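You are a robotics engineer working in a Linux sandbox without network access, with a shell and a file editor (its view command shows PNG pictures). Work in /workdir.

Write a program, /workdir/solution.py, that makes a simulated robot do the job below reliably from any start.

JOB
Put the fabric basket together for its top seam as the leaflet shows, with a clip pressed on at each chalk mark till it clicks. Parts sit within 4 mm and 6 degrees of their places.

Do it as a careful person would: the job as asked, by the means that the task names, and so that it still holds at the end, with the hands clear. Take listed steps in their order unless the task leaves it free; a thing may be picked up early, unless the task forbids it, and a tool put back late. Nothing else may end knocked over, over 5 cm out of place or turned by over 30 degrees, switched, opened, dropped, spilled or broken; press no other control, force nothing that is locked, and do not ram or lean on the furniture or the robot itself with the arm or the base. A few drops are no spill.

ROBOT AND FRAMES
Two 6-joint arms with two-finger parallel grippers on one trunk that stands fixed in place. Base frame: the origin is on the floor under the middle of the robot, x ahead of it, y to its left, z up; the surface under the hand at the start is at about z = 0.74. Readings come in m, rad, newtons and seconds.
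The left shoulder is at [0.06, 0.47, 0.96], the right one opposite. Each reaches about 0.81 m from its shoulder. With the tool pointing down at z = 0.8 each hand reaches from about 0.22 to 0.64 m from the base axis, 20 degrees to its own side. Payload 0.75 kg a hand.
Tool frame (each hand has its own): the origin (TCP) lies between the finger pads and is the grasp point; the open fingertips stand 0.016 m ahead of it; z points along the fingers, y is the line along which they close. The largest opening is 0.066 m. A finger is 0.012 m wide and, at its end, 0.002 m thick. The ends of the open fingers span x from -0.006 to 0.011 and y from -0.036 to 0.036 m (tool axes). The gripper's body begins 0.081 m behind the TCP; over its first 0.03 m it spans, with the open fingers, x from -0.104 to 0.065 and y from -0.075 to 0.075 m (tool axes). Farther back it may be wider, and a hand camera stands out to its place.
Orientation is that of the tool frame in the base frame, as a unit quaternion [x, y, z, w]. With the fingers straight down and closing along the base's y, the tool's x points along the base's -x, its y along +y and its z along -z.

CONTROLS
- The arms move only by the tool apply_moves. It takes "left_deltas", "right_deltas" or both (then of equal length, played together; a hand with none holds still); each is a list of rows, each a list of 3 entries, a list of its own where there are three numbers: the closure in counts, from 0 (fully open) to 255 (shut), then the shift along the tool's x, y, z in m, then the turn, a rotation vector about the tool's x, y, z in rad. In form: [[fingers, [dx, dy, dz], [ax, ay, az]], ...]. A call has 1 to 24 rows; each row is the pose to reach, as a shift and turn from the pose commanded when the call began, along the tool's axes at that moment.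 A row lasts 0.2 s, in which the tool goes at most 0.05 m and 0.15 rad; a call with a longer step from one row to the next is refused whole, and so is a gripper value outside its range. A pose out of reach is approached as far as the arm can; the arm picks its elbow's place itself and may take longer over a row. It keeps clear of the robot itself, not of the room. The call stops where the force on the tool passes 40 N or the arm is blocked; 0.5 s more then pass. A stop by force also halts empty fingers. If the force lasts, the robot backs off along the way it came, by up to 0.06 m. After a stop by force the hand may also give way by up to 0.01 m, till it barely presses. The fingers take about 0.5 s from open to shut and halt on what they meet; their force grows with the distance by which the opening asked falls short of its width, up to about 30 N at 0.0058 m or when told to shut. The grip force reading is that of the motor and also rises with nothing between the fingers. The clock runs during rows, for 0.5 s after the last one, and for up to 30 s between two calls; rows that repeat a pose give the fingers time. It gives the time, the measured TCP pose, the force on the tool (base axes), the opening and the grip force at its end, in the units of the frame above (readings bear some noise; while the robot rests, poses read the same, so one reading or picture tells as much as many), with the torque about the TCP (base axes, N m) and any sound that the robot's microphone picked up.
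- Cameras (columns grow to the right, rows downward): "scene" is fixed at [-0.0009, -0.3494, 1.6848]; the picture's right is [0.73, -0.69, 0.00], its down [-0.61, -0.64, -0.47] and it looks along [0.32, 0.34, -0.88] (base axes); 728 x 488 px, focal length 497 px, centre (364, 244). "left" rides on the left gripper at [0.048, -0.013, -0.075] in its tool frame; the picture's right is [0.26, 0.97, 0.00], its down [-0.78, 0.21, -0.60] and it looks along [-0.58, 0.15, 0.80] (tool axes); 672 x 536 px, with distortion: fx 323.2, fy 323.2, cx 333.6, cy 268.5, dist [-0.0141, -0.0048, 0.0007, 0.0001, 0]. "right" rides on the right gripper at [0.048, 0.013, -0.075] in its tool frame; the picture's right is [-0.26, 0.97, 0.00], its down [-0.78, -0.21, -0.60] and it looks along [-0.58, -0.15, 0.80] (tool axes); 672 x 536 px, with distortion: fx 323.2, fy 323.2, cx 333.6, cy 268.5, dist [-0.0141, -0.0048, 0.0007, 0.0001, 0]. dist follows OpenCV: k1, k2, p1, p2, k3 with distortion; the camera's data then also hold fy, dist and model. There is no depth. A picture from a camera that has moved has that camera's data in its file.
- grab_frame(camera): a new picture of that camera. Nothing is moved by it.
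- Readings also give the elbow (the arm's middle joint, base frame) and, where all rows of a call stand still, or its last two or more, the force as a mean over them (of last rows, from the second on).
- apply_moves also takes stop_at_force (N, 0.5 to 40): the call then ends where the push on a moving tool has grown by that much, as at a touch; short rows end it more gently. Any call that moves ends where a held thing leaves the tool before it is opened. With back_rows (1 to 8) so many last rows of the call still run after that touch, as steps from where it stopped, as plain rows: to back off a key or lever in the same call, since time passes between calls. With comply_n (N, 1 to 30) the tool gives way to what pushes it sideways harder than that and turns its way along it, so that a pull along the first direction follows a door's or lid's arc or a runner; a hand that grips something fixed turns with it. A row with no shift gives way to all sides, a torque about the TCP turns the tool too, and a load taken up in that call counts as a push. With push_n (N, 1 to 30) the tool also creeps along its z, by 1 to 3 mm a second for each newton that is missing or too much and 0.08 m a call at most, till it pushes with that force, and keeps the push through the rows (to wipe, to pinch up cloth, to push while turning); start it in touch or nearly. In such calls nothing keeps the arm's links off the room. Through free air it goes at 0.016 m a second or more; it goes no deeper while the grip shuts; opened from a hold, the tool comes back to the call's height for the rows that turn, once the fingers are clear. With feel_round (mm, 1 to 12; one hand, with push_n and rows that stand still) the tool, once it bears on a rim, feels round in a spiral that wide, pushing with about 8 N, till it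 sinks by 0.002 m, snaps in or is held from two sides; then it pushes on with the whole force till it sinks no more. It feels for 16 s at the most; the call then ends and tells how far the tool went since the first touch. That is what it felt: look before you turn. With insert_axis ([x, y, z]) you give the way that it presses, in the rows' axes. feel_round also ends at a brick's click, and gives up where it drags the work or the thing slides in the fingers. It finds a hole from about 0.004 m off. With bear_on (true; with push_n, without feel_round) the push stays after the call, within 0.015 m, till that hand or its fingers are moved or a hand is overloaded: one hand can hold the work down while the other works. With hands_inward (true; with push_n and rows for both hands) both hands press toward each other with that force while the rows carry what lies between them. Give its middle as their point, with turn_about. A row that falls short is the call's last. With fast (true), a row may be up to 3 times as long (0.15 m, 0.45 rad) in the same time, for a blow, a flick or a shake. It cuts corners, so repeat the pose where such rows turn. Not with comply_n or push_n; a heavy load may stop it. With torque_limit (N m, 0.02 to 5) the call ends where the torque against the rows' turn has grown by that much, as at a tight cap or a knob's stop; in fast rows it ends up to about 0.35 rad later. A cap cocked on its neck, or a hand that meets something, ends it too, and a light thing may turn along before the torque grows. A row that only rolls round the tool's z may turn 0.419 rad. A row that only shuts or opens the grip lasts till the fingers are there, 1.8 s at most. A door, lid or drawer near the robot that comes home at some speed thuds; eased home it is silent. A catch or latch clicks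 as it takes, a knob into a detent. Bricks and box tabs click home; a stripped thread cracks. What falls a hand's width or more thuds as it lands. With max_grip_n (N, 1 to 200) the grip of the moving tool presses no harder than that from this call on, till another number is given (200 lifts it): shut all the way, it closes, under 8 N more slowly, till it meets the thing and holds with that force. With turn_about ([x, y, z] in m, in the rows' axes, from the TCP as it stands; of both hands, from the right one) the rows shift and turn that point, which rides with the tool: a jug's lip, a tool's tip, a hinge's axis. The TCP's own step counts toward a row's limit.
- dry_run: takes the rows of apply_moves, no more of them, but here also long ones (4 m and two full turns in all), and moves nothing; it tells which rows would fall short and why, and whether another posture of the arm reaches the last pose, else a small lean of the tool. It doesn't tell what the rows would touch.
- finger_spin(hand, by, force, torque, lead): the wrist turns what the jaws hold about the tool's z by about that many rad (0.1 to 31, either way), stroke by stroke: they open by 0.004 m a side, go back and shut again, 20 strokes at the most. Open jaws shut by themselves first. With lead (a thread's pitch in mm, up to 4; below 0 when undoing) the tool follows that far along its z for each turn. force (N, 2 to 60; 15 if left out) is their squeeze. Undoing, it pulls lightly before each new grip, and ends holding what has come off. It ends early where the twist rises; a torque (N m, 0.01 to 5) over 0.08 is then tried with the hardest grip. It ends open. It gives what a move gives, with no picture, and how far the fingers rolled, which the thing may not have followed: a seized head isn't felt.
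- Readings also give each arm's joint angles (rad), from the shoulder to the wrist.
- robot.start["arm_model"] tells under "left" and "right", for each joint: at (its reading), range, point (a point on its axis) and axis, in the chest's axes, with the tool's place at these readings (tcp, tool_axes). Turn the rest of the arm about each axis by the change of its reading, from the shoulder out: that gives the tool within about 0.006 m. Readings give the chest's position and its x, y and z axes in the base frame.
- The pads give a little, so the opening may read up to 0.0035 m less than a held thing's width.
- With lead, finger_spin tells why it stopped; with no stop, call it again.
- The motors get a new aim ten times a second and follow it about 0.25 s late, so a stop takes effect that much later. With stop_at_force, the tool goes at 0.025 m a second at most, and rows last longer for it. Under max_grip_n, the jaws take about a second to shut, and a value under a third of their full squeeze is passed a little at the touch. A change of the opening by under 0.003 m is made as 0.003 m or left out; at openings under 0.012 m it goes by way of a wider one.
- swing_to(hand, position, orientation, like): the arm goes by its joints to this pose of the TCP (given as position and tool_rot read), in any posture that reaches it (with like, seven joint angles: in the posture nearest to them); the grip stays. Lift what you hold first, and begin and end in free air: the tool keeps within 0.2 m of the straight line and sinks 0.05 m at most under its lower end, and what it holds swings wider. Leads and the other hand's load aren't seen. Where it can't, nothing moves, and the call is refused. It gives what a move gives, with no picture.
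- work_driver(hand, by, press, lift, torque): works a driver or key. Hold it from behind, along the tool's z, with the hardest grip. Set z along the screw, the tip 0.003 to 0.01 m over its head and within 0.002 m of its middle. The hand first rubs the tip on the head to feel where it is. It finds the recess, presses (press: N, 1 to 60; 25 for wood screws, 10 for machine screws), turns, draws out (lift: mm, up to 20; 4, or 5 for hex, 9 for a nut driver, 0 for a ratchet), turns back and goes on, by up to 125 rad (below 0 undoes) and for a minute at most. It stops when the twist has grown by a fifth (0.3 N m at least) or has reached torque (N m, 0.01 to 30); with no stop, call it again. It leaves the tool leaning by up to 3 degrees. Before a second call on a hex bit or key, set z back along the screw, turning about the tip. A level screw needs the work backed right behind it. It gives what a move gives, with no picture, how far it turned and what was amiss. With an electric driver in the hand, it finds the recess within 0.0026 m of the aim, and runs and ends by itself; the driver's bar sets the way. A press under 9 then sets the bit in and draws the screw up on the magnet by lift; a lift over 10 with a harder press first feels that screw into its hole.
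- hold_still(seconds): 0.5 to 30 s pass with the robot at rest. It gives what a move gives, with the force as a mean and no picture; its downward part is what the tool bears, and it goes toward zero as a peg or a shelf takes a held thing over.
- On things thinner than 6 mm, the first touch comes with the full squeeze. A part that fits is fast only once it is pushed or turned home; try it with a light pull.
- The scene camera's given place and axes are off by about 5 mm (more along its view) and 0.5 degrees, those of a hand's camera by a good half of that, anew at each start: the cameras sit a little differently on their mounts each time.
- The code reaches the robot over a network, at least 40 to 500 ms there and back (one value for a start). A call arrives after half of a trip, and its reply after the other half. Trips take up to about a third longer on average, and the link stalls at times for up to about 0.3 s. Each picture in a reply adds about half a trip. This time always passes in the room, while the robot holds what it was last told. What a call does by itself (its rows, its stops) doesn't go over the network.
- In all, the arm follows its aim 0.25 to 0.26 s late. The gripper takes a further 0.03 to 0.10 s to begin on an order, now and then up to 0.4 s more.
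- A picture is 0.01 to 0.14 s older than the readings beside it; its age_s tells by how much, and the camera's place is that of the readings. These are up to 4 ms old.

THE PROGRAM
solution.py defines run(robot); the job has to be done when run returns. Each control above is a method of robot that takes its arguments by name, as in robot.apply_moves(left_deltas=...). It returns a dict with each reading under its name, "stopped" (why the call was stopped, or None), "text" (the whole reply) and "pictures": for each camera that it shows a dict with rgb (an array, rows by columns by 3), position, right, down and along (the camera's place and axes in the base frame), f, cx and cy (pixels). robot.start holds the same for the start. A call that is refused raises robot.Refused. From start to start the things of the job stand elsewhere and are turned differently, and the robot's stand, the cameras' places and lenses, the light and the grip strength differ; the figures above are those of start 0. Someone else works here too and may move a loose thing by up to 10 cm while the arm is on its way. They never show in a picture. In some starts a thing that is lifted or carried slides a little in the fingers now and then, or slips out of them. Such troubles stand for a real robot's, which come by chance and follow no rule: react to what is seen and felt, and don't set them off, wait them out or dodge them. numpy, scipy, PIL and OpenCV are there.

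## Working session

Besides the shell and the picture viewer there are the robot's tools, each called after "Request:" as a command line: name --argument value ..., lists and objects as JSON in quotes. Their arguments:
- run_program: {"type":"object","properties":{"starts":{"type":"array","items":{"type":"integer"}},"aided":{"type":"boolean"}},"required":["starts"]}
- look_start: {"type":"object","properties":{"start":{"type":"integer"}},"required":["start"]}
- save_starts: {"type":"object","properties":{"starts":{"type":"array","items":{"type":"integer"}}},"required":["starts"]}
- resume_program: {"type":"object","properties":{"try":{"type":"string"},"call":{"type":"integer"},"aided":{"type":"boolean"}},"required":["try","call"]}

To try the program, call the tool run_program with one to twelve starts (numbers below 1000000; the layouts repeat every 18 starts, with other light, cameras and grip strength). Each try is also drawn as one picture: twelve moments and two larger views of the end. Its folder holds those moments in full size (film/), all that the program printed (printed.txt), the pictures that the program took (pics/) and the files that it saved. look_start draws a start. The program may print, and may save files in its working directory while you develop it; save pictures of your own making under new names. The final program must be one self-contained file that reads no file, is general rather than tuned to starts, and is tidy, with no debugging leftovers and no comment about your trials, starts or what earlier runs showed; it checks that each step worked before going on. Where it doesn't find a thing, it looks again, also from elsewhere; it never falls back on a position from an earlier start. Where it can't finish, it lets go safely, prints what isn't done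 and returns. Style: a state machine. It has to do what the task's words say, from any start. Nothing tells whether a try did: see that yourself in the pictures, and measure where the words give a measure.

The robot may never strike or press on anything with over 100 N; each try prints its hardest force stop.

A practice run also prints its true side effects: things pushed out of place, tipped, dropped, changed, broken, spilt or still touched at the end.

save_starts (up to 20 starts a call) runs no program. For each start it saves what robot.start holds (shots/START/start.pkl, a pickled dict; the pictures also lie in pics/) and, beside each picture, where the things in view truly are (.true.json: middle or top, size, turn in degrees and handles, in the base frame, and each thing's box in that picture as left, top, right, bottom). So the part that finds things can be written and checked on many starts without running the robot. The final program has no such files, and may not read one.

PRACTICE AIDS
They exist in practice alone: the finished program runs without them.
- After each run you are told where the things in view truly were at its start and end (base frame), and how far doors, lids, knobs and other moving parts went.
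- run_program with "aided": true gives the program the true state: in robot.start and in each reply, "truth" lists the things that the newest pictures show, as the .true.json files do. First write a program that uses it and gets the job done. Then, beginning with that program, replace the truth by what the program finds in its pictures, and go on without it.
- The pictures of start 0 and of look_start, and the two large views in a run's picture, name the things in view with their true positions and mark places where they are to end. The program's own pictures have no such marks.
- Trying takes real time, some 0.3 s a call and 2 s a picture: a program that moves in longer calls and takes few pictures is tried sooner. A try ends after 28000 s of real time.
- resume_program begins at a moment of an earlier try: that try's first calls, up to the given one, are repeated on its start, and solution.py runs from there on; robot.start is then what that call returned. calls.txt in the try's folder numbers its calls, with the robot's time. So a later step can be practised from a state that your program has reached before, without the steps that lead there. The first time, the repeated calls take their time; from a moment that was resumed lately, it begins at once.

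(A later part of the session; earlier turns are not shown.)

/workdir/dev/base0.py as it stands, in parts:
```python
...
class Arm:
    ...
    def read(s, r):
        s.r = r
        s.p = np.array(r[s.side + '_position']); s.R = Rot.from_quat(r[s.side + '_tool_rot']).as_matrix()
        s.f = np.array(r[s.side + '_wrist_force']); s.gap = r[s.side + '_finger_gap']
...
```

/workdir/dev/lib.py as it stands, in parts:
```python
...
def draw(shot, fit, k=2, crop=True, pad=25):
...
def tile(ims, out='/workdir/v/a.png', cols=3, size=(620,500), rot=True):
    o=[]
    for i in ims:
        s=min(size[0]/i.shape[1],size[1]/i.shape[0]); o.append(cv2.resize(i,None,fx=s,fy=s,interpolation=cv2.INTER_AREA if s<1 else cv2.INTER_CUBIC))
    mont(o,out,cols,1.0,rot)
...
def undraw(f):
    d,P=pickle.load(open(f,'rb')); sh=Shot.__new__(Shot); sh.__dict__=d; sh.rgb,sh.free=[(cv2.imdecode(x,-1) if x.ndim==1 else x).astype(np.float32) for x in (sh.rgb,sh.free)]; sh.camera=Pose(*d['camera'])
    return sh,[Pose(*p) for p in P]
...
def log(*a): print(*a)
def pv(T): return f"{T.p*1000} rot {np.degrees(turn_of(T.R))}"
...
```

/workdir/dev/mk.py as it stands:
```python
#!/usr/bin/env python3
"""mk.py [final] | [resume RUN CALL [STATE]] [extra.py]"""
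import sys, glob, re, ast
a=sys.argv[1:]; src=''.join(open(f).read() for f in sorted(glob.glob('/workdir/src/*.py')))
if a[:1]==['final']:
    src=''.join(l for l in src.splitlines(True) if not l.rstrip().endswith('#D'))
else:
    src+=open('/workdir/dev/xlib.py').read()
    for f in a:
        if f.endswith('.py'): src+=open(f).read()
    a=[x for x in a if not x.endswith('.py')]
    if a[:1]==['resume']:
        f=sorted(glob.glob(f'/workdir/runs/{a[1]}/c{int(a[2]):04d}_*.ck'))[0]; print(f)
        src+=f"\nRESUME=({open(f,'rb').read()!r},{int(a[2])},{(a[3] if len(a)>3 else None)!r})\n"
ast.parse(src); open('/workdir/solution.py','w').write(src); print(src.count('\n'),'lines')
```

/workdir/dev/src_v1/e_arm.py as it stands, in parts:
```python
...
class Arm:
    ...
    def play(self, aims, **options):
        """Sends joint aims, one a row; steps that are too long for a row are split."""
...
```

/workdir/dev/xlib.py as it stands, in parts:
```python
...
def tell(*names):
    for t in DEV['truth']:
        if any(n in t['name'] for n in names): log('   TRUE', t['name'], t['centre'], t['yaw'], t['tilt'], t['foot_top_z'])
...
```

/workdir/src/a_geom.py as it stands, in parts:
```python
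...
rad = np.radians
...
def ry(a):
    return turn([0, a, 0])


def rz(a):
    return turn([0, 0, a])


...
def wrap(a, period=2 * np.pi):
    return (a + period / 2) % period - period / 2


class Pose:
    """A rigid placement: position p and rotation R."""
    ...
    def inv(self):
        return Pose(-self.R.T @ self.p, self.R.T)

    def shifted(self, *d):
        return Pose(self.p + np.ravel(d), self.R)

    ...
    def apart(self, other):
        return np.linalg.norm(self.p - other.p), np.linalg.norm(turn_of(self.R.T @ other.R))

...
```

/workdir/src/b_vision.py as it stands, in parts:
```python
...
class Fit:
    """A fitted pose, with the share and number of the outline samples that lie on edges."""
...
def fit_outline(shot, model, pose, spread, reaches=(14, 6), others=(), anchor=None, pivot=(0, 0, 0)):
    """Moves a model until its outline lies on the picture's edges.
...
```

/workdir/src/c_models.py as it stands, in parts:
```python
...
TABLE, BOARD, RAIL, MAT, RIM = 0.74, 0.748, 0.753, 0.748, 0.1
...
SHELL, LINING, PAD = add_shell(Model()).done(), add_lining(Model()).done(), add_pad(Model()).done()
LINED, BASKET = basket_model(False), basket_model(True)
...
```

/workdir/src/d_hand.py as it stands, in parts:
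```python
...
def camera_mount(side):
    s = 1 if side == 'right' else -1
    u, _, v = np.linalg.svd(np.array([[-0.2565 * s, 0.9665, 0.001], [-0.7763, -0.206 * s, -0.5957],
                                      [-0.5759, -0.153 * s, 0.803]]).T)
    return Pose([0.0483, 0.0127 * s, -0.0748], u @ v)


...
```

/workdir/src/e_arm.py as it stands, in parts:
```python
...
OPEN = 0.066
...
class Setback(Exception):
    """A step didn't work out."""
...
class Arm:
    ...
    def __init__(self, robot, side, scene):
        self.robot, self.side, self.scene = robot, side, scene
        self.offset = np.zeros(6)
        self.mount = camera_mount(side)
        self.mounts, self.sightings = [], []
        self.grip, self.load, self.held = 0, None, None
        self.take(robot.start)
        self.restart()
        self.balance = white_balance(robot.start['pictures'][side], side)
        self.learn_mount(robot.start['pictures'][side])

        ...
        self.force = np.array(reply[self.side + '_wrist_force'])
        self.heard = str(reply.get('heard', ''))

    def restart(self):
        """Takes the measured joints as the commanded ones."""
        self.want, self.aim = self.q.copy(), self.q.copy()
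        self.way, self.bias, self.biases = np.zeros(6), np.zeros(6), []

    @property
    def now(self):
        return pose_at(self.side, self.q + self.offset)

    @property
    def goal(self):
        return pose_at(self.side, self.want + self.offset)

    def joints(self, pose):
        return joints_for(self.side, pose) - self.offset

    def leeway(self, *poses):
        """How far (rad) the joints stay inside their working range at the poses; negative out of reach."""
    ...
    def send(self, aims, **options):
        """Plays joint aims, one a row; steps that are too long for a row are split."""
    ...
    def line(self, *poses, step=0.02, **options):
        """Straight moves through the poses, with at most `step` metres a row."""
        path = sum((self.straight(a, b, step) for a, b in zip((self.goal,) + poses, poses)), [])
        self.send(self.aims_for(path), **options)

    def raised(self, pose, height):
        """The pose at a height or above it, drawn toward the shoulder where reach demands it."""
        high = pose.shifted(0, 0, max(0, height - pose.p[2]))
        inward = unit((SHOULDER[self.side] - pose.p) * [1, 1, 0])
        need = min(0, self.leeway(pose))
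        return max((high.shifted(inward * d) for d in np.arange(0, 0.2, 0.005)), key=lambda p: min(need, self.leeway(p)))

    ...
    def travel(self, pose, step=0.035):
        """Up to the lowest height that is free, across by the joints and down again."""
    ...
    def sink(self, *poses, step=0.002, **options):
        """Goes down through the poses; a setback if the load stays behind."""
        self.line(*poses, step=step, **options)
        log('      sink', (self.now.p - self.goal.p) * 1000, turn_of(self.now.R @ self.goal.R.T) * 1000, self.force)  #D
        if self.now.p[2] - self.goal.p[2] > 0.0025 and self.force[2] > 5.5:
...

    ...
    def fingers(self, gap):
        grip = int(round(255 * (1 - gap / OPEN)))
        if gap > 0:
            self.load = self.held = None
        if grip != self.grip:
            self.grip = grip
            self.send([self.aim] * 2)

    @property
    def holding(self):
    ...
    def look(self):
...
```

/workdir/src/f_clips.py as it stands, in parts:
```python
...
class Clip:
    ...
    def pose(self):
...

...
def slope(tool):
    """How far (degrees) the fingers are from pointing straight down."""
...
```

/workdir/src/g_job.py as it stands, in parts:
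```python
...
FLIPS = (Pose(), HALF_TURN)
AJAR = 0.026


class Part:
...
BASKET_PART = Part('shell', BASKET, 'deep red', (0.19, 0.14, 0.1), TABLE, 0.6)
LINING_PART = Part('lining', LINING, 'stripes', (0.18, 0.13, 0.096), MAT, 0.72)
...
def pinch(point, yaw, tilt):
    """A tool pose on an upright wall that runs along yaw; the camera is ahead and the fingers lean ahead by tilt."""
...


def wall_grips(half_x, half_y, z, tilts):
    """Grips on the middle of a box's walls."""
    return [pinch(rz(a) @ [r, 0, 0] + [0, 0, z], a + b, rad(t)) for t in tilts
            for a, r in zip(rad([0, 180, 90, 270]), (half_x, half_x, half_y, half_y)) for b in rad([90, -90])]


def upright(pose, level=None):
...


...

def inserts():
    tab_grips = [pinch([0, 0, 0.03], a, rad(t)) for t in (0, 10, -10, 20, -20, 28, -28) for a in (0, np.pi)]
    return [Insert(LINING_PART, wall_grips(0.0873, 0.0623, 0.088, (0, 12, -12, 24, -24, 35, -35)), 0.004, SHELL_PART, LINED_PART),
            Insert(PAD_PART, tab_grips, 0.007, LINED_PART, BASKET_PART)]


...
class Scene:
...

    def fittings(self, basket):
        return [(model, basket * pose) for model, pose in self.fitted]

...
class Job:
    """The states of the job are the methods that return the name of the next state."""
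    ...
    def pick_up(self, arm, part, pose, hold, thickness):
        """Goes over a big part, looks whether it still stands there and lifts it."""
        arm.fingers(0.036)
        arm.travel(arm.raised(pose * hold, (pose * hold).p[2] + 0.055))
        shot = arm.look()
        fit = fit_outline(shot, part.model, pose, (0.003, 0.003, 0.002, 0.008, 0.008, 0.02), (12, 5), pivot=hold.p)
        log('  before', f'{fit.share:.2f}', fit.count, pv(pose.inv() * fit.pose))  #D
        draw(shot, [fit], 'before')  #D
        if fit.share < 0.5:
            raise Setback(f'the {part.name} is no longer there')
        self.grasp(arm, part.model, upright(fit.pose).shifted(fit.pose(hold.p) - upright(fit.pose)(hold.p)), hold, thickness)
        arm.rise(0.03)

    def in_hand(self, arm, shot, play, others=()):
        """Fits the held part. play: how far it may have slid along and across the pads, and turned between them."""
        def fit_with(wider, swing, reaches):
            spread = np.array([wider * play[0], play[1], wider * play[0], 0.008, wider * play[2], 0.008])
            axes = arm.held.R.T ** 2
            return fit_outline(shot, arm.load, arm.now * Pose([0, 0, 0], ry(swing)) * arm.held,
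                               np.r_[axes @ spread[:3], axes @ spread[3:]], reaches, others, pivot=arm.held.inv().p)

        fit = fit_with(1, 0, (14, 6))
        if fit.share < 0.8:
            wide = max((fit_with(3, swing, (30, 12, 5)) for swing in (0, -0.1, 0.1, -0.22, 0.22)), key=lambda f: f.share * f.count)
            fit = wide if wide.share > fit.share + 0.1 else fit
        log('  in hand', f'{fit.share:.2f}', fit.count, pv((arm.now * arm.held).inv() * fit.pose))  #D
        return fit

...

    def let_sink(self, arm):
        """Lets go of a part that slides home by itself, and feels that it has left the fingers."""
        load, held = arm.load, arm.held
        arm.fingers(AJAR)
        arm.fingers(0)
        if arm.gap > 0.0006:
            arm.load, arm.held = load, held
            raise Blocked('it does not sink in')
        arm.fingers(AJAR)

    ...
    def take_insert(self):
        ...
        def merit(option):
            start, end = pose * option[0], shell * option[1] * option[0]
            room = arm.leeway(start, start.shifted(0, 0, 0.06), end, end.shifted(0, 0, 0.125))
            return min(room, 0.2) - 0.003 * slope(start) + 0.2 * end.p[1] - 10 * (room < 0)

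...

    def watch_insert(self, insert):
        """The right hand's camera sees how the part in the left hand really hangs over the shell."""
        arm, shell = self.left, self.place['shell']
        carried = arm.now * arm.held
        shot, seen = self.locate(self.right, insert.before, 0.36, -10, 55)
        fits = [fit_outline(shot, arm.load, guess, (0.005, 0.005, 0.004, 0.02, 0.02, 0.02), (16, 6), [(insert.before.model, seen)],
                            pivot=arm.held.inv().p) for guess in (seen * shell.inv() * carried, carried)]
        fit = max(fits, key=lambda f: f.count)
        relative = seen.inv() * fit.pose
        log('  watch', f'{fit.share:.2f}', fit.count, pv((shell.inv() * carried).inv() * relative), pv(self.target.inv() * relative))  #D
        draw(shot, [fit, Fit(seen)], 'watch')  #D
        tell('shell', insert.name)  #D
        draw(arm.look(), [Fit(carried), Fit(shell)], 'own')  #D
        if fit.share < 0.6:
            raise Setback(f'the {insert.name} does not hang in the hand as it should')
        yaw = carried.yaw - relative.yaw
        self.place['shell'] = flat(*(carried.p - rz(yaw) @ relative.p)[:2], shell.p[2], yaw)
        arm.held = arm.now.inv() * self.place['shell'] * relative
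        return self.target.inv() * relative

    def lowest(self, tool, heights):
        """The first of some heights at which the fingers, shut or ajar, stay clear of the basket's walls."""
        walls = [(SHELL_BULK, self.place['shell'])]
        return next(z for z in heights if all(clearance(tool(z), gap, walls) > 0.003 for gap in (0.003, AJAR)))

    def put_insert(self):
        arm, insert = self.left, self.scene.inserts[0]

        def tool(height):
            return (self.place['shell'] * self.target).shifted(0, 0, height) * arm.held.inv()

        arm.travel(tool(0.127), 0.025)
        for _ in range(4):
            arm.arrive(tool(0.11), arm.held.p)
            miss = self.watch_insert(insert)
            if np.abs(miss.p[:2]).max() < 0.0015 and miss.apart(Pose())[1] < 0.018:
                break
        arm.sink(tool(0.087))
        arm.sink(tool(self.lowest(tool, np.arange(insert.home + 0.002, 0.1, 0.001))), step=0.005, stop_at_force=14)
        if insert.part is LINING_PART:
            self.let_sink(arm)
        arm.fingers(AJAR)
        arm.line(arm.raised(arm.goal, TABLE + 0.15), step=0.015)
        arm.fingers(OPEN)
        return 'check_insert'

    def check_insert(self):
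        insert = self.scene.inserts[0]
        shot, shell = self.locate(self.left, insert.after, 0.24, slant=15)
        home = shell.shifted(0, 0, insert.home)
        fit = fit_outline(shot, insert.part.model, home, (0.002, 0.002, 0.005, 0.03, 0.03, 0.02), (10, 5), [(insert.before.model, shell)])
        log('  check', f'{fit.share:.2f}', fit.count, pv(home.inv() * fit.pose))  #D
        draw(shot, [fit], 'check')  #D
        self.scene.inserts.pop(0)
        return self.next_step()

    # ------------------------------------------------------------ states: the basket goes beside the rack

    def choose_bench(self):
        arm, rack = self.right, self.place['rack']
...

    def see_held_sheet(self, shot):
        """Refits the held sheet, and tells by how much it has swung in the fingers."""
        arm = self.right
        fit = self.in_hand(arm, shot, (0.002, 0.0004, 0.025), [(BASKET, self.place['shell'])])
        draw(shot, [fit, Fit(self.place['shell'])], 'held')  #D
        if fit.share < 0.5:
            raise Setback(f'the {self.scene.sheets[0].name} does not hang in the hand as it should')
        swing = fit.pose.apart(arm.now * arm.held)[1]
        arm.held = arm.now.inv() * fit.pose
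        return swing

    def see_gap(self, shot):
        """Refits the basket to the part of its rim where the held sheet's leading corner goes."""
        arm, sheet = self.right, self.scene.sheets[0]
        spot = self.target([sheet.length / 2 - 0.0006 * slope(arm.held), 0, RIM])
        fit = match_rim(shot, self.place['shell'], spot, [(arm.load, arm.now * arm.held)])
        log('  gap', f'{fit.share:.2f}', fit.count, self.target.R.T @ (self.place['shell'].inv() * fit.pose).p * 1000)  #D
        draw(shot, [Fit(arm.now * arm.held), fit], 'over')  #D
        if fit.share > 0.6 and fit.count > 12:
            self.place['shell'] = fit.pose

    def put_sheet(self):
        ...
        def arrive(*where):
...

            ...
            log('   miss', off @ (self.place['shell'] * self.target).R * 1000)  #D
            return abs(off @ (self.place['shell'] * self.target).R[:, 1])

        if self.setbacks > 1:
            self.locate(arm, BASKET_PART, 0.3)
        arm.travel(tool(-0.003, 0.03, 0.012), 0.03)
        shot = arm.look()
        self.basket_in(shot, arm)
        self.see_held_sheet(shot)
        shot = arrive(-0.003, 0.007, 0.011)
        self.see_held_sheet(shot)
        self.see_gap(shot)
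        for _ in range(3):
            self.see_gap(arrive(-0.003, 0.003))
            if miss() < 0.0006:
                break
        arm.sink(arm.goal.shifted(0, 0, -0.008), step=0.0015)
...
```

View /workdir/v/a.png

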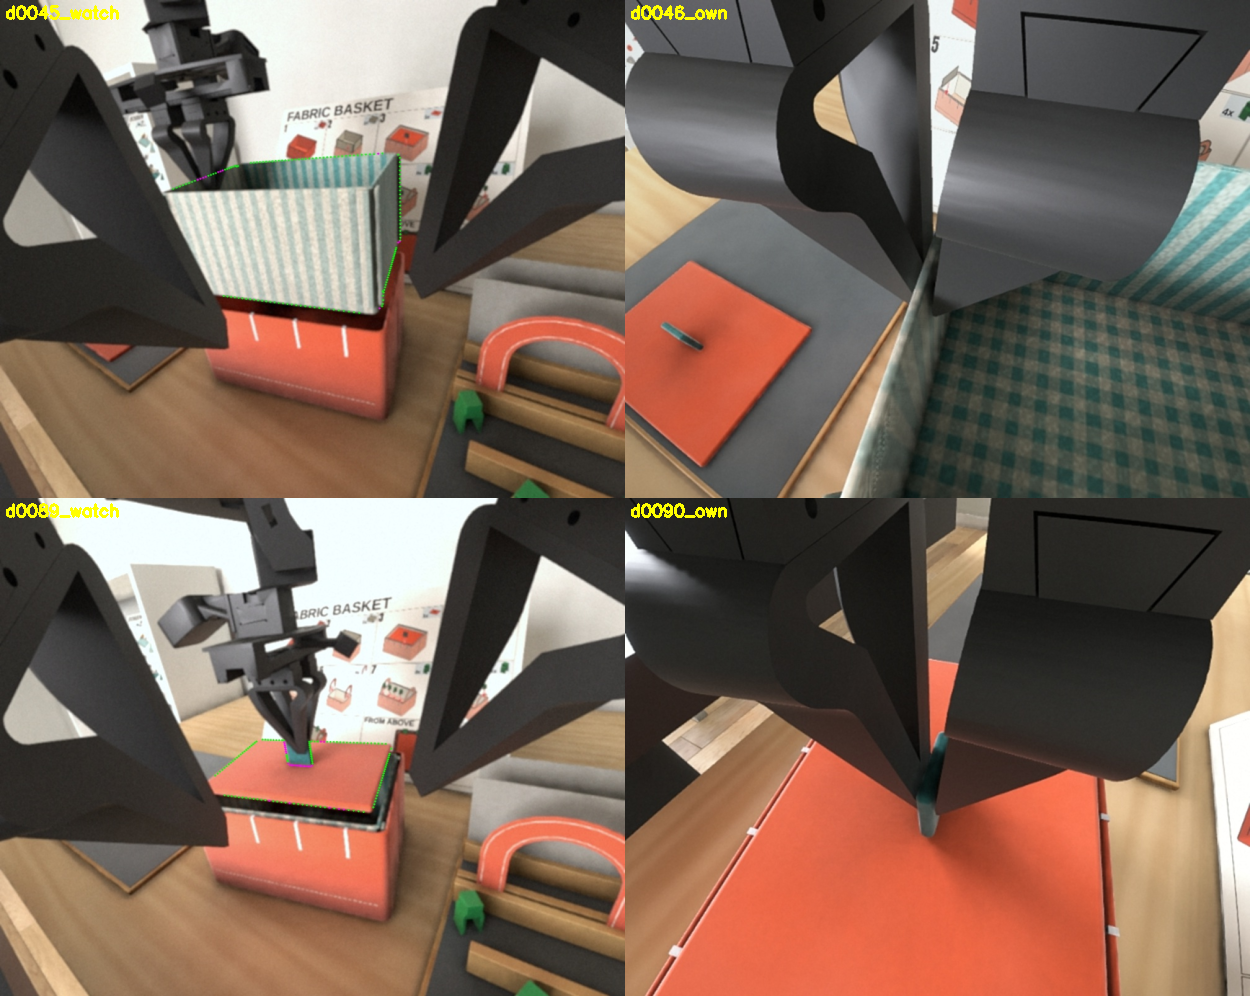

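```bash
cd /workdir && cat dev/lib.py | head -60; grep -E "watch|TRUE base pad|TRUE striped|TRUE basket shell|sink" runs/023_start0/log.txt | sed 's/  */ /g' | head -30; ls runs/023_start*/*own.pkl
```

```text
import json, glob, pickle, sys, os, time
for _f in sorted(glob.glob('/workdir/src/*.py')): exec(compile(open(_f).read(), _f, 'exec'))
np.set_printoptions(precision=2, suppress=True, linewidth=220)
sys.path.insert(0,'/workdir/dev')
from mont import mont
def load(f):
    p = json.load(open(f.replace('.png', '.json'))); p['rgb'] = cv2.imread(f)[:, :, ::-1].copy(); return p
def draw(shot, fit, k=2, crop=True, pad=25):
    im = cv2.resize(shot.rgb[:, :, ::-1].astype(np.uint8), None, fx=k, fy=k, interpolation=cv2.INTER_CUBIC)
    fits = fit if isinstance(fit, list) else [fit]; allp=[]
    for f in fits:
        if not hasattr(f, 'debug'): continue
        now, goal, good = f.debug[:3]; allp.append(now)
        for a, g in zip(now, good):
            cv2.circle(im, tuple(((a + 0.5) * k * 16 - 8).astype(int).tolist()), 18, (0, 255, 0) if g else (255, 0, 255), -1, cv2.LINE_AA, 4)
    if crop and allp:
        now=np.vstack(allp); lo = np.maximum((now.min(0) - pad) * k, 0).astype(int); hi = ((now.max(0) + pad) * k).astype(int)
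        im = im[lo[1]:hi[1], lo[0]:hi[0]]
    return im
def tile(ims, out='/workdir/v/a.png', cols=3, size=(620,500), rot=True):
    o=[]
    for i in ims:
        s=min(size[0]/i.shape[1],size[1]/i.shape[0]); o.append(cv2.resize(i,None,fx=s,fy=s,interpolation=cv2.INTER_AREA if s<1 else cv2.INTER_CUBIC))
    mont(o,out,cols,1.0,rot)
def things(s):
    T={}
    for c in ['scene','left','right']:
        for t in json.load(open(f'/workdir/shots/{s}/pics/000_{c}.true.json'))['things']: T[(t['name'],tuple(t['centre']))]=t
    return list(T.values())
def true_pose(t): return flat(t['centre'][0],t['centre'][1],t['foot_top_z'][0],rad(t['yaw']))
def pp(T): return f"{T.p*1000} yaw {np.degrees(T.yaw):.1f} lean {np.degrees(T.R[:2,2])}"
def mounted(f, side, mt, gap=0.066):
    p=load(f); sh=Shot(p); tool=sh.read*camera_mount(side).inv(); sh.camera=tool*mt; hide_fingers(sh,tool,gap); return sh
def best_fit(shot,model,T,prior=(0.015,)*3+(0.04,)*3,others=()):
    return fit_outline(shot,model,T,prior,(30,14,6),others=others)
def refine(make,x,steps,shots,its=3):
    x=np.array(x,float)
    def cost(x,keep=False):
        m=make(*x); c=[]
        for s in shots:
            f=fit_outline(s[0],m,s[1],(0.03,)*3+(0.1,)*3,reaches=())
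            c.append(np.mean(np.minimum(f.debug[4]**2,2.5)))
            if keep: s[1]=f.pose
        return np.mean(c)
    cost(x,True); c0=cost(x,True); print(c0)
    for it in range(its):
        for i,st in enumerate(steps):
            if not st: continue
            e=np.eye(len(x))[i]*st; a,b=cost(x-e),cost(x+e); cur=a+b-2*c0
            t=np.clip((a-b)/(2*cur),-2,2) if cur>0 else np.sign(a-b)
            c=cost(x+t*e)
            if c<c0: x=x+t*e; c0=c
        c0=cost(x,True); print(x,c0,flush=True)
    return x
def undraw(f):
    d,P=pickle.load(open(f,'rb')); sh=Shot.__new__(Shot); sh.__dict__=d; sh.rgb,sh.free=[(cv2.imdecode(x,-1) if x.ndim==1 else x).astype(np.float32) for x in (sh.rgb,sh.free)]; sh.camera=Pose(*d['camera'])
    return sh,[Pose(*p) for p in P]
def rectify(shot,T,xr,yr,z,k=16,plane='xy',grid=5):
    xs=np.arange(xr[0],xr[1],1/k); ys=np.arange(yr[1],yr[0],-1/k); X,Y=np.meshgrid(xs,ys); Z=np.full_like(X,z)
    P=np.stack({'xy':[X,Y,Z],'xz':[X,Z,Y],'yz':[Z,X,Y]}[plane],-1)/1000
[36] watch 0.91 144 [ 4.18 -1.64 -3.87] rot [ 0.81 -0.07 -0.21] [ 4.65 -1.88 107.29] rot [ 0.86 -0.23 -0.41]
[36] TRUE basket shell [0.435, 0.065, 0.79] -92.0 0 [0.74, 0.84]
[36] TRUE striped lining [0.436, 0.068, 0.897] -93.0 1 [0.848, 0.946]
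[41] watch 0.93 144 [-0.33 0.12 0.49] rot [ 0.06 -0.07 0.12] [ -0.28 -0.7 110.46] rot [-0.09 -0.09 -0.06]
[41] TRUE basket shell [0.435, 0.065, 0.79] -92.0 0 [0.74, 0.84]
[41] TRUE striped lining [0.434, 0.063, 0.9] -93.0 1 [0.851, 0.949]
[43] sink [0.96 0.43 1.26] [ 1.59 -3.78 0.43] [1.4 0.1 3.4]
[44] sink [ 0.98 0.85 -0.16] [ 0.45 -2.38 3.79] [ 2.4 -1.1 2.2]
[68] watch 0.71 131 [-3.13 8.32 -3.1 ] rot [-0.9 0.87 -0.72] [ -2.79 7.49 106.15] rot [-1. 0.7 -0.76]
[68] TRUE basket shell [0.435, 0.063, 0.79] -92.0 0 [0.74, 0.84]
[68] TRUE base pad [0.435, 0.064, 0.859] -92.0 0 [0.842, 0.877]
[73] watch 0.84 135 [ 2.55 -7.57 -0.95] rot [ 0.69 -0.72 0.78] [ 2.28 -7.04 108.79] rot [ 0.82 -0.82 0.92]
[73] TRUE basket shell [0.435, 0.063, 0.79] -92.0 0 [0.74, 0.84]
[73] TRUE base pad [0.443, 0.066, 0.865] -91.0 1 [0.846, 0.884]
[77] watch 0.76 121 [-0.54 0.54 0.54] rot [ 0.26 0.08 -0.2 ] [ -0.68 0.94 111.31] rot [ 0.28 -0.11 -0.2 ]
[77] TRUE basket shell [0.435, 0.063, 0.79] -92.0 0 [0.74, 0.84]
[77] TRUE base pad [0.435, 0.064, 0.867] -92.0 0 [0.849, 0.884]
[79] sink [-0.89 0.04 -0.69] [-2.11 0.47 2.5 ] [ 1.6 -2.5 2.8]
[80] sink [-0.12 -0.58 0.97] [ 1.34 -3.12 0.48] [ 1.5 -1.7 3.5]
[131] sink [0.42 0.36 0.76] [ 0.14 -3.01 3.31] [0.9 0.6 2.3]
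[132] sink [ 0.42 -0.03 1.15] [ 3.1 -4.89 1.02] [1.2 1.1 3.6]
[134] sink [ 0.08 -0.09 0.38] [ 3.85 -3.5 3.7 ] [0.5 0.6 3.1]
[139] TRUE basket shell [0.453, -0.473, 0.79] 180.0 0 [0.74, 0.84]
[156] sink [-0.18 0.09 0.75] [ 2.1 -0.48 0.97] [1.4 0.4 3.1]
[157] sink [ 0.3 -0.68 0.57] [ 1.03 -2.46 2.6 ] [1.8 1.1 4. ]
[159] sink [ 0.38 -0.58 0.99] [-6.37 -4.73 0.78] [ 1.2 -0.6 3. ]
[164] TRUE basket shell [0.453, -0.473, 0.79] -180.0 0 [0.74, 0.84]
[185] sink [ 0.62 0.48 -0.09] [-3.04 0.24 -0.31] [0.9 0.7 1.9]
[186] sink [ 0.45 -1.34 0.55] [-2.68 -5.76 -1.45] [1.9 0. 3.4]
[188] sink [0.24 1.05 0.13] [-0.4 0.09 2.62] [ 1.7 -0.5 3.1]
runs/023_start0/d0037_own.pkl
runs/023_start0/d0042_own.pkl
runs/023_start0/d0069_own.pkl
runs/023_start0/d0074_own.pkl
runs/023_start0/d0078_own.pkl
runs/023_start1/d0042_own.pkl
runs/023_start1/d0046_own.pkl
runs/023_start1/d0074_own.pkl
runs/023_start1/d0078_own.pkl
runs/023_start1/d0084_own.pkl
runs/023_start1/d0090_own.pkl
runs/023_start1/d0100_own.pkl
runs/023_start1/d0108_own.pkl
runs/023_start4/d0040_own.pkl
runs/023_start4/d0045_own.pkl
runs/023_start4/d0058_own.pkl
runs/023_start4/d0069_own.pkl
```

```bash
cd /workdir && cat > dev/t45.py <<'E'
exec(open('/workdir/dev/lib.py').read())
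T={0:[(69,(0,1),-92),(74,(8,3),-92),(78,(0,1),-92)],1:[(74,(-1,2),-77),(78,(2,2),-77),(84,(-2,0),-77),(90,(1,2),-77),(100,(2,1),-77),(108,(0,2),-77)]}
ims=[]
for s,rows in T.items():
    held=None
    for n,d,yaw in rows:
        sh,(carried,shell)=undraw(f'runs/023_start{s}/d{n:04d}_own.pkl')
        if held is None: held=sh.camera.inv()*carried; shell0=shell
        pad=sh.camera*held
        f=fit_outline(sh,PAD,pad,(0.002,0.001,0.002,0.008,0.025,0.008),(14,6),[(LINED,shell0)],pivot=(0,0,0.03))
        g=max((fit_outline(sh,LINED,shell0,(far,far,0.002,0.008,0.008,5*far),r,[(PAD,f.pose)]) for far,r in ((0.004,(10,5)),(0.01,(26,12,5)))),key=lambda f:f.count)
        rel=(f.pose.p-g.pose.p)*1000
        print(s,n,f'pad {f.share:.2f} {f.count}',(pad.inv()*f.pose).p*1000,f'shell {g.share:.2f} {g.count}',(g.pose.p-shell0.p)*1000,'rel',rel,'true',d,'dyaw',np.degrees(wrap(f.pose.yaw-g.pose.yaw,np.pi)).round(2))
        if n in (69,90): ims.append(draw(sh,[f,g],crop=False))
tile(ims,cols=2)
E
python3 dev/t45.py
```

```text
0 69 pad 0.73 11 [-0.85  0.66 -0.34] shell 0.95 63 [ 0.2  -0.86  3.81] rel [ -0.05   0.32 105.12] true (0, 1) dyaw 0.16
0 74 pad 0.92 47 [-1.33  0.24 -1.57] shell 0.93 39 [-1.26 -0.71  0.92] rel [  8.9    1.92 110.37] true (8, 3) dyaw 0.99
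0 78 pad 0.82 28 [-0.46  0.81  1.02] shell 0.90 18 [-1.37 -1.08  0.26] rel [  0.89   1.14 115.61] true (0, 1) dyaw -0.26
1 74 pad 0.92 11 [-0.73  0.22 -0.67] shell 0.93 43 [ 0.04 -1.17  1.59] rel [ -0.17   2.48 107.56] true (-1, 2) dyaw -0.0
1 78 pad 0.77 10 [-0.85  0.12 -0.97] shell 0.93 43 [-0.19 -0.74  0.93] rel [  2.54   2.69 110.82] true (2, 2) dyaw 0.15
1 84 pad 0.97 31 [ 0.02  0.51 -0.54] shell 0.95 20 [ 0.08 -0.68  0.35] rel [ -1.5   -0.73 112.52] true (-2, 0) dyaw -0.05
1 90 pad 0.87 27 [-0.92  0.05  1.62] shell 1.00 18 [ 0.07 -0.28  0.06] rel [  0.83   2.35 114.28] true (1, 2) dyaw -0.15
1 100 pad 1.00 12 [-0.51  0.32 -0.37] shell 0.98 43 [-0.2  -1.25  1.03] rel [  2.57   1.8  110.98] true (2, 1) dyaw -0.05
1 108 pad 0.84 26 [0.15 0.52 1.6 ] shell 0.94 17 [ 1.   -1.4   0.23] rel [  0.46   1.32 113.93] true (0, 2) dyaw 0.09
```

View /workdir/v/a.png

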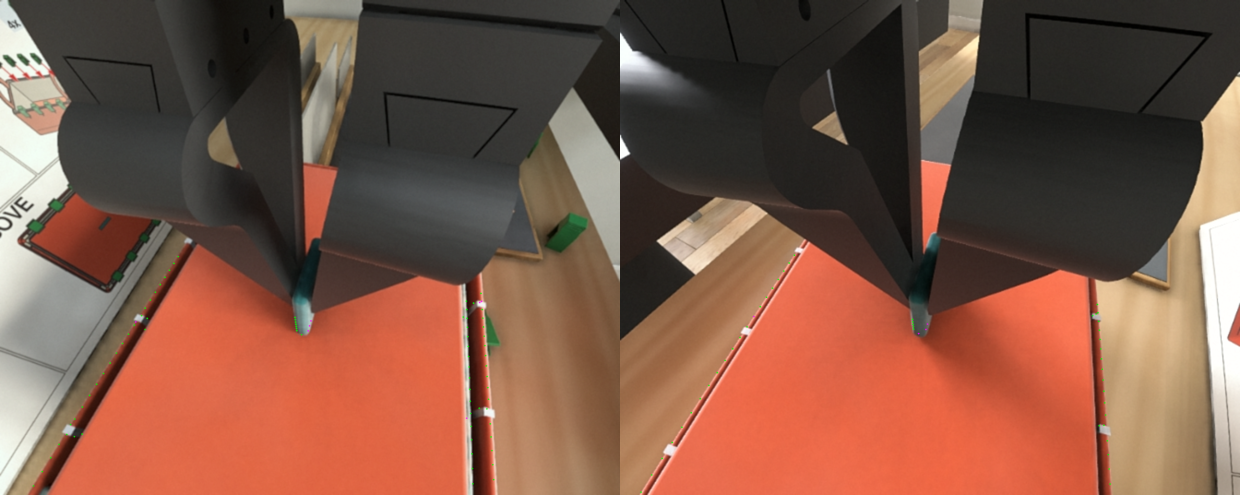

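```bash
cd /workdir && python3 - <<'E'
s=open('src/g_job.py').read()
a=s.index("    def watch_insert(self, insert):"); b=s.index("    def lowest(self, tool, heights):")
s=s[:a]+s[b:]
a=s.index("    def put_insert(self):"); b=s.index("    def check_insert(self):")
s=s[:a]+'''    def put_insert(self):
        """The part is lined up over the shell by the hand's camera. The lining then slides in, held loosely so that it can't jam."""
        arm, insert = self.left, self.scene.inserts[0]

        def tool(height):
            return (self.place['shell'] * self.target).shifted(0, 0, height) * arm.held.inv()

        arm.travel(tool(0.135), 0.025)
        self.see_held(arm, arm.look(), (0.002, 0.0006, 0.02, 0.015))
        for _ in range(4):
            arm.arrive(tool(0.107), arm.held.p)
            shot = arm.look()
            self.basket_in(shot, arm)
            if insert.part is LINING_PART:
                self.see_held(arm, shot, (0.001, 0.0004, 0.01, 0.01))
            miss = (self.place['shell'] * self.target).inv() * arm.now * arm.held
            log('   miss', pv(miss), (self.place['shell'] * self.target).R @ miss.p * 1000)  #D
            tell('shell', insert.name)  #D
            if np.abs(miss.p[:2]).max() < 0.0012 and miss.apart(Pose())[1] < 0.014:
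                break
        arm.sink(tool(0.087))
        if insert.part is LINING_PART:
            arm.sink(tool(0.072), step=0.003)
            arm.squeeze(2)
        arm.sink(tool(self.lowest(tool, np.arange(insert.home + 0.002, 0.1, 0.001))), step=0.005, stop_at_force=14)
        arm.look(); tell('shell', insert.name); log(arm.gap)  #D
        if insert.part is LINING_PART:
            self.let_sink(arm)
        arm.fingers(AJAR)
        arm.line(arm.raised(arm.goal, TABLE + 0.15), step=0.015)
        arm.fingers(OPEN)
        return 'check_insert'

'''+s[b:]
a=s.index("    def in_hand(self, arm, shot, play, others=()):"); b=s.index("    def let_sink(self, arm):")
s=s[:a]+'''    def see_held(self, arm, shot, play):
        """Refits the held part, and tells by how much it has swung in the fingers.

        play: how far it may have slid along and across the pads, turned between them and leant against them.
        """
        others = [(self.scene.basket.model, self.place['shell'])] * (arm.load is not BASKET)

        def fit_with(wider, swing, reaches):
            spread = np.array([wider * play[0], play[1], wider * play[0], play[3], wider * play[2], play[3]])
            axes = arm.held.R.T ** 2
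            return fit_outline(shot, arm.load, arm.now * Pose([0, 0, 0], ry(swing)) * arm.held,
                               np.r_[axes @ spread[:3], axes @ spread[3:]], reaches, others, pivot=arm.held.inv().p)

        fit = fit_with(1, 0, (14, 6))
        if fit.share < 0.8:
            wide = max((fit_with(3, swing, (30, 12, 5)) for swing in (0, -0.1, 0.1, -0.22, 0.22)), key=lambda f: f.share * f.count)
            fit = wide if wide.share > fit.share + 0.1 else fit
        log('  in hand', f'{fit.share:.2f}', fit.count, pv((arm.now * arm.held).inv() * fit.pose))  #D
        draw(shot, [fit, Fit(self.place['shell'])], 'held')  #D
        if fit.share < 0.5:
            raise Setback('the part does not hang in the hand as it should')
        swing = fit.pose.apart(arm.now * arm.held)[1]
        arm.held = arm.now.inv() * fit.pose
        return swing

    def basket_in(self, shot, arm):
        """Refits the basket in a picture from close above it."""
        before = upright(self.place['shell'], TABLE)
        others = self.scene.fittings(before) + ([(arm.load, arm.now * arm.held)] if arm.load else [])
        fit = max((fit_outline(shot, self.scene.basket.model, before, (far, far, 0.002, 0.008, 0.008, 5 * far), reaches, others)
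                   for far, reaches in ((0.004, (10, 5)), (0.01, (26, 12, 5)))), key=lambda f: f.count)
        log('  basket', f'{fit.share:.2f}', fit.count, pv(before.inv() * fit.pose))  #D
        draw(shot, [fit], 'basket')  #D
        if fit.share < 0.5 or fit.count < 15:
            raise Setback('the basket is not where it was')
        self.place['shell'] = fit.pose
        return fit

'''+s[b:]
a=s.index("    def see_held_sheet(self, shot):"); b=s.index("    def see_gap(self, shot):")
s=s[:a]+s[b:]
s=s.replace("self.see_held_sheet(shot)","self.see_held(arm, shot, SHEET_PLAY)")
s=s.replace("AJAR = 0.026\n","AJAR = 0.026\nSHEET_PLAY = (0.002, 0.0004, 0.025, 0.008)\n")
s=s.replace("""        shot = arm.look()
        fit = self.in_hand(arm, shot, (0.003, 0.002, 0.05))
        draw(shot, [fit], 'held')  #D
        if fit.share > 0.6:
            arm.held = arm.now.inv() * fit.pose
""","""        self.see_held(arm, arm.look(), (0.003, 0.002, 0.05, 0.008))
""")
s=s.replace('''def wall_grips(half_x, half_y, z, tilts):
    """Grips on the middle of a box's walls."""
    return [pinch(rz(a) @ [r, 0, 0] + [0, 0, z], a + b, rad(t)) for t in tilts
            for a, r in zip(rad([0, 180, 90, 270]), (half_x, half_x, half_y, half_y)) for b in rad([90, -90])]
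''','''def wall_grips(half_x, half_y, z, tilts, ways=(90, -90), from_corner=1.0):
    """Grips on a box's walls, in their middle or at some distance from the corner ahead."""
    walls = zip(rad([0, 180, 90, 270]), (half_x, half_x, half_y, half_y), (half_y, half_y, half_x, half_x))
    return [pinch(rz(a) @ [r, np.sign(b) * max(0, half - from_corner), z], a + b, rad(t))
            for (a, r, half), t, b in product(walls, tilts, rad(ways))]
''')
s=s.replace("wall_grips(0.0873, 0.0623, 0.088, (0, 12, -12, 24, -24, 35, -35))","lining_grips")
s=s.replace("def inserts():\n","def inserts():\n    lining_grips = wall_grips(0.0873, 0.0623, 0.088, (0, 12, -12, 24, -24, 35), (90,), 0.033)\n")
s=s.replace("""    def fittings(self, basket):""","""    @property
    def basket(self):
        return self.inserts[0].before if self.inserts else BASKET_PART

    def fittings(self, basket):""")
s=s.replace("return min(room, 0.2) - 0.003 * slope(start) + 0.2 * end.p[1] - 10 * (room < 0)","return min(room, 0.2) - 0.003 * slope(start) + abs(option[0].p[1]) - 10 * (room < 0)")
open('src/g_job.py','w').write(s)
s=open('src/e_arm.py').read()
s=s.replace('''            self.send([self.aim] * 2)

''','''            self.send([self.aim] * 2, **({'max_grip_n': 200} if self.gentle else {}))
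            self.gentle = False

    def squeeze(self, newtons):
        """Limits the grip's force till the fingers move next."""
        self.gentle = True
        self.send([self.aim] * 2, max_grip_n=newtons)

''')
s=s.replace("self.grip, self.load, self.held = 0, None, None","self.grip, self.gentle, self.load, self.held = 0, False, None, None")
open('src/e_arm.py','w').write(s)
E
cat > dev/x_stop.py <<'E'

Job.choose_bench = lambda self: None
E
cat > dev/t46.py <<'E'
exec(open('/workdir/dev/lib.py').read())
for g in inserts()[0].grips[::6]: print(g.p*1000,(g*camera_mount('left')).p*1000)
E
python3 dev/t46.py; python3 dev/mk.py dev/x_stop.py
```

```text
[87.3 29.3 88. ] [ 74.6  77.6 162.8]
[-87.3 -29.3  88. ] [-74.6 -77.6 162.8]
[-54.3  62.3  88. ] [-102.6   49.6  162.8]
[ 54.3 -62.3  88. ] [102.6 -49.6 162.8]
1875 lines
```

```bash
cd /workdir && sed -i 's/(0, 12, -12, 24, -24, 35), (90,), 0.033)/(0, 12, -12, 24, -24, 35), (-90,), 0.033)/' src/g_job.py && python3 dev/t46.py; python3 dev/mk.py dev/x_stop.py
```

```text
[ 87.3 -29.3  88. ] [100.  -77.6 162.8]
[-87.3  29.3  88. ] [-100.    77.6  162.8]
[54.3 62.3 88. ] [102.6  75.  162.8]
[-54.3 -62.3  88. ] [-102.6  -75.   162.8]
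1875 lines
```

Request:
run_program --starts '[4,9]' --aided true

```text
start 4: the program ran to its end; ended at 205 s after 101 calls; force stops 0; side effects: none; picture: runs/024_start4/film.png
truly, at the start (base frame, m): basket shell middle [0.496, 0.075, 0.79], turned -76.0 degrees; striped lining middle [0.571, 0.364, 0.796], turned -93.0 degrees; base pad middle [0.422, 0.372, 0.765], turned -93.0 degrees; long stiffener middle [0.623, -0.148, 0.794], turned -90.0 degrees; short stiffener middle [0.622, -0.3, 0.777], turned -90.0 degrees; basket handle middle [0.519, -0.138, 0.8], turned -90.0 degrees; long stiffener middle [0.573, -0.148, 0.794], turned -90.0 degrees; short stiffener middle [0.572, -0.3, 0.777], turned -90.0 degrees; basket handle middle [0.519, -0.282, 0.8], turned -90.0 degrees; binding clip middle [0.46, -0.078, 0.764], turned -126.0 degrees; binding clip middle [0.459, -0.18, 0.769], turned -90.0 degrees; binding clip middle [0.459, -0.24, 0.769], turned -90.0 degrees; binding clip middle [0.439, -0.27, 0.764], turned -6.0 degrees; binding clip middle [0.333, -0.074, 0.756], turned -166.0 degrees; binding clip middle [0.419, -0.15, 0.764], turned 92.0 degrees; binding clip middle [0.376, -0.198, 0.764], turned -93.0 degrees
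truly, at the end (base frame, m): basket shell middle [0.497, 0.074, 0.79], turned -75.0 degrees; striped lining middle [0.498, 0.073, 0.792], turned -76.0 degrees; base pad middle [0.497, 0.072, 0.765], turned 104.0 degrees; long stiffener middle [0.623, -0.148, 0.794], turned -90.0 degrees; short stiffener middle [0.622, -0.3, 0.777], turned -90.0 degrees; basket handle middle [0.519, -0.138, 0.8], turned -90.0 degrees; long stiffener middle [0.573, -0.148, 0.794], turned -90.0 degrees; short stiffener middle [0.572, -0.3, 0.777], turned -90.0 degrees; basket handle middle [0.519, -0.282, 0.8], turned -90.0 degrees; binding clip middle [0.46, -0.078, 0.764], turned -126.0 degrees; binding clip middle [0.459, -0.18, 0.769], turned -90.0 degrees; binding clip middle [0.459, -0.24, 0.769], turned -90.0 degrees; binding clip middle [0.439, -0.27, 0.764], turned -6.0 degrees; binding clip middle [0.333, -0.074, 0.756], turned -166.0 degrees; binding clip middle [0.419, -0.15, 0.764], turned 92.0 degrees; binding clip middle [0.376, -0.198, 0.764], turned -93.0 degrees
Setback in put_insert: it does not go in
Setback in put_insert: it does not go in

start 9: the program ran to its end; ended at 139 s after 80 calls; force stops 0; side effects: none; picture: runs/024_start9/film.png
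truly, at the start (base frame, m): basket shell middle [0.463, 0.027, 0.79], turned -116.0 degrees; striped lining middle [0.518, 0.317, 0.796], turned -95.0 degrees; base pad middle [0.369, 0.329, 0.765], turned -95.0 degrees; long stiffener middle [0.573, -0.198, 0.794], turned -90.0 degrees; short stiffener middle [0.572, -0.35, 0.777], turned -90.0 degrees; basket handle middle [0.469, -0.188, 0.8], turned -90.0 degrees; long stiffener middle [0.523, -0.198, 0.794], turned -90.0 degrees; short stiffener middle [0.522, -0.35, 0.777], turned -90.0 degrees; basket handle middle [0.469, -0.332, 0.8], turned -90.0 degrees; binding clip middle [0.443, -0.162, 0.764], turned 172.0 degrees; binding clip middle [0.39, -0.253, 0.764], turned -162.0 degrees; binding clip middle [0.409, -0.29, 0.769], turned -90.0 degrees; binding clip middle [0.394, -0.359, 0.764], turned -43.0 degrees; binding clip middle [0.291, -0.162, 0.756], turned -22.0 degrees; binding clip middle [0.299, -0.273, 0.756], turned 156.0 degrees; binding clip middle [0.368, -0.319, 0.764], turned -168.0 degrees
truly, at the end (base frame, m): basket shell middle [0.462, 0.028, 0.79], turned -116.0 degrees; striped lining middle [0.462, 0.028, 0.792], turned -116.0 degrees; base pad middle [0.462, 0.029, 0.765], turned 64.0 degrees; long stiffener middle [0.573, -0.198, 0.794], turned -90.0 degrees; short stiffener middle [0.572, -0.35, 0.777], turned -90.0 degrees; basket handle middle [0.469, -0.188, 0.8], turned -90.0 degrees; long stiffener middle [0.523, -0.198, 0.794], turned -90.0 degrees; short stiffener middle [0.522, -0.35, 0.777], turned -90.0 degrees; basket handle middle [0.469, -0.332, 0.8], turned -90.0 degrees; binding clip middle [0.443, -0.162, 0.764], turned 172.0 degrees; binding clip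 middle [0.39, -0.253, 0.764], turned -162.0 degrees; binding clip middle [0.409, -0.29, 0.769], turned -90.0 degrees; binding clip middle [0.394, -0.359, 0.764], turned -43.0 degrees; binding clip middle [0.291, -0.162, 0.756], turned -22.0 degrees; binding clip middle [0.299, -0.273, 0.756], turned 156.0 degrees; binding clip middle [0.368, -0.319, 0.764], turned -168.0 degrees
```

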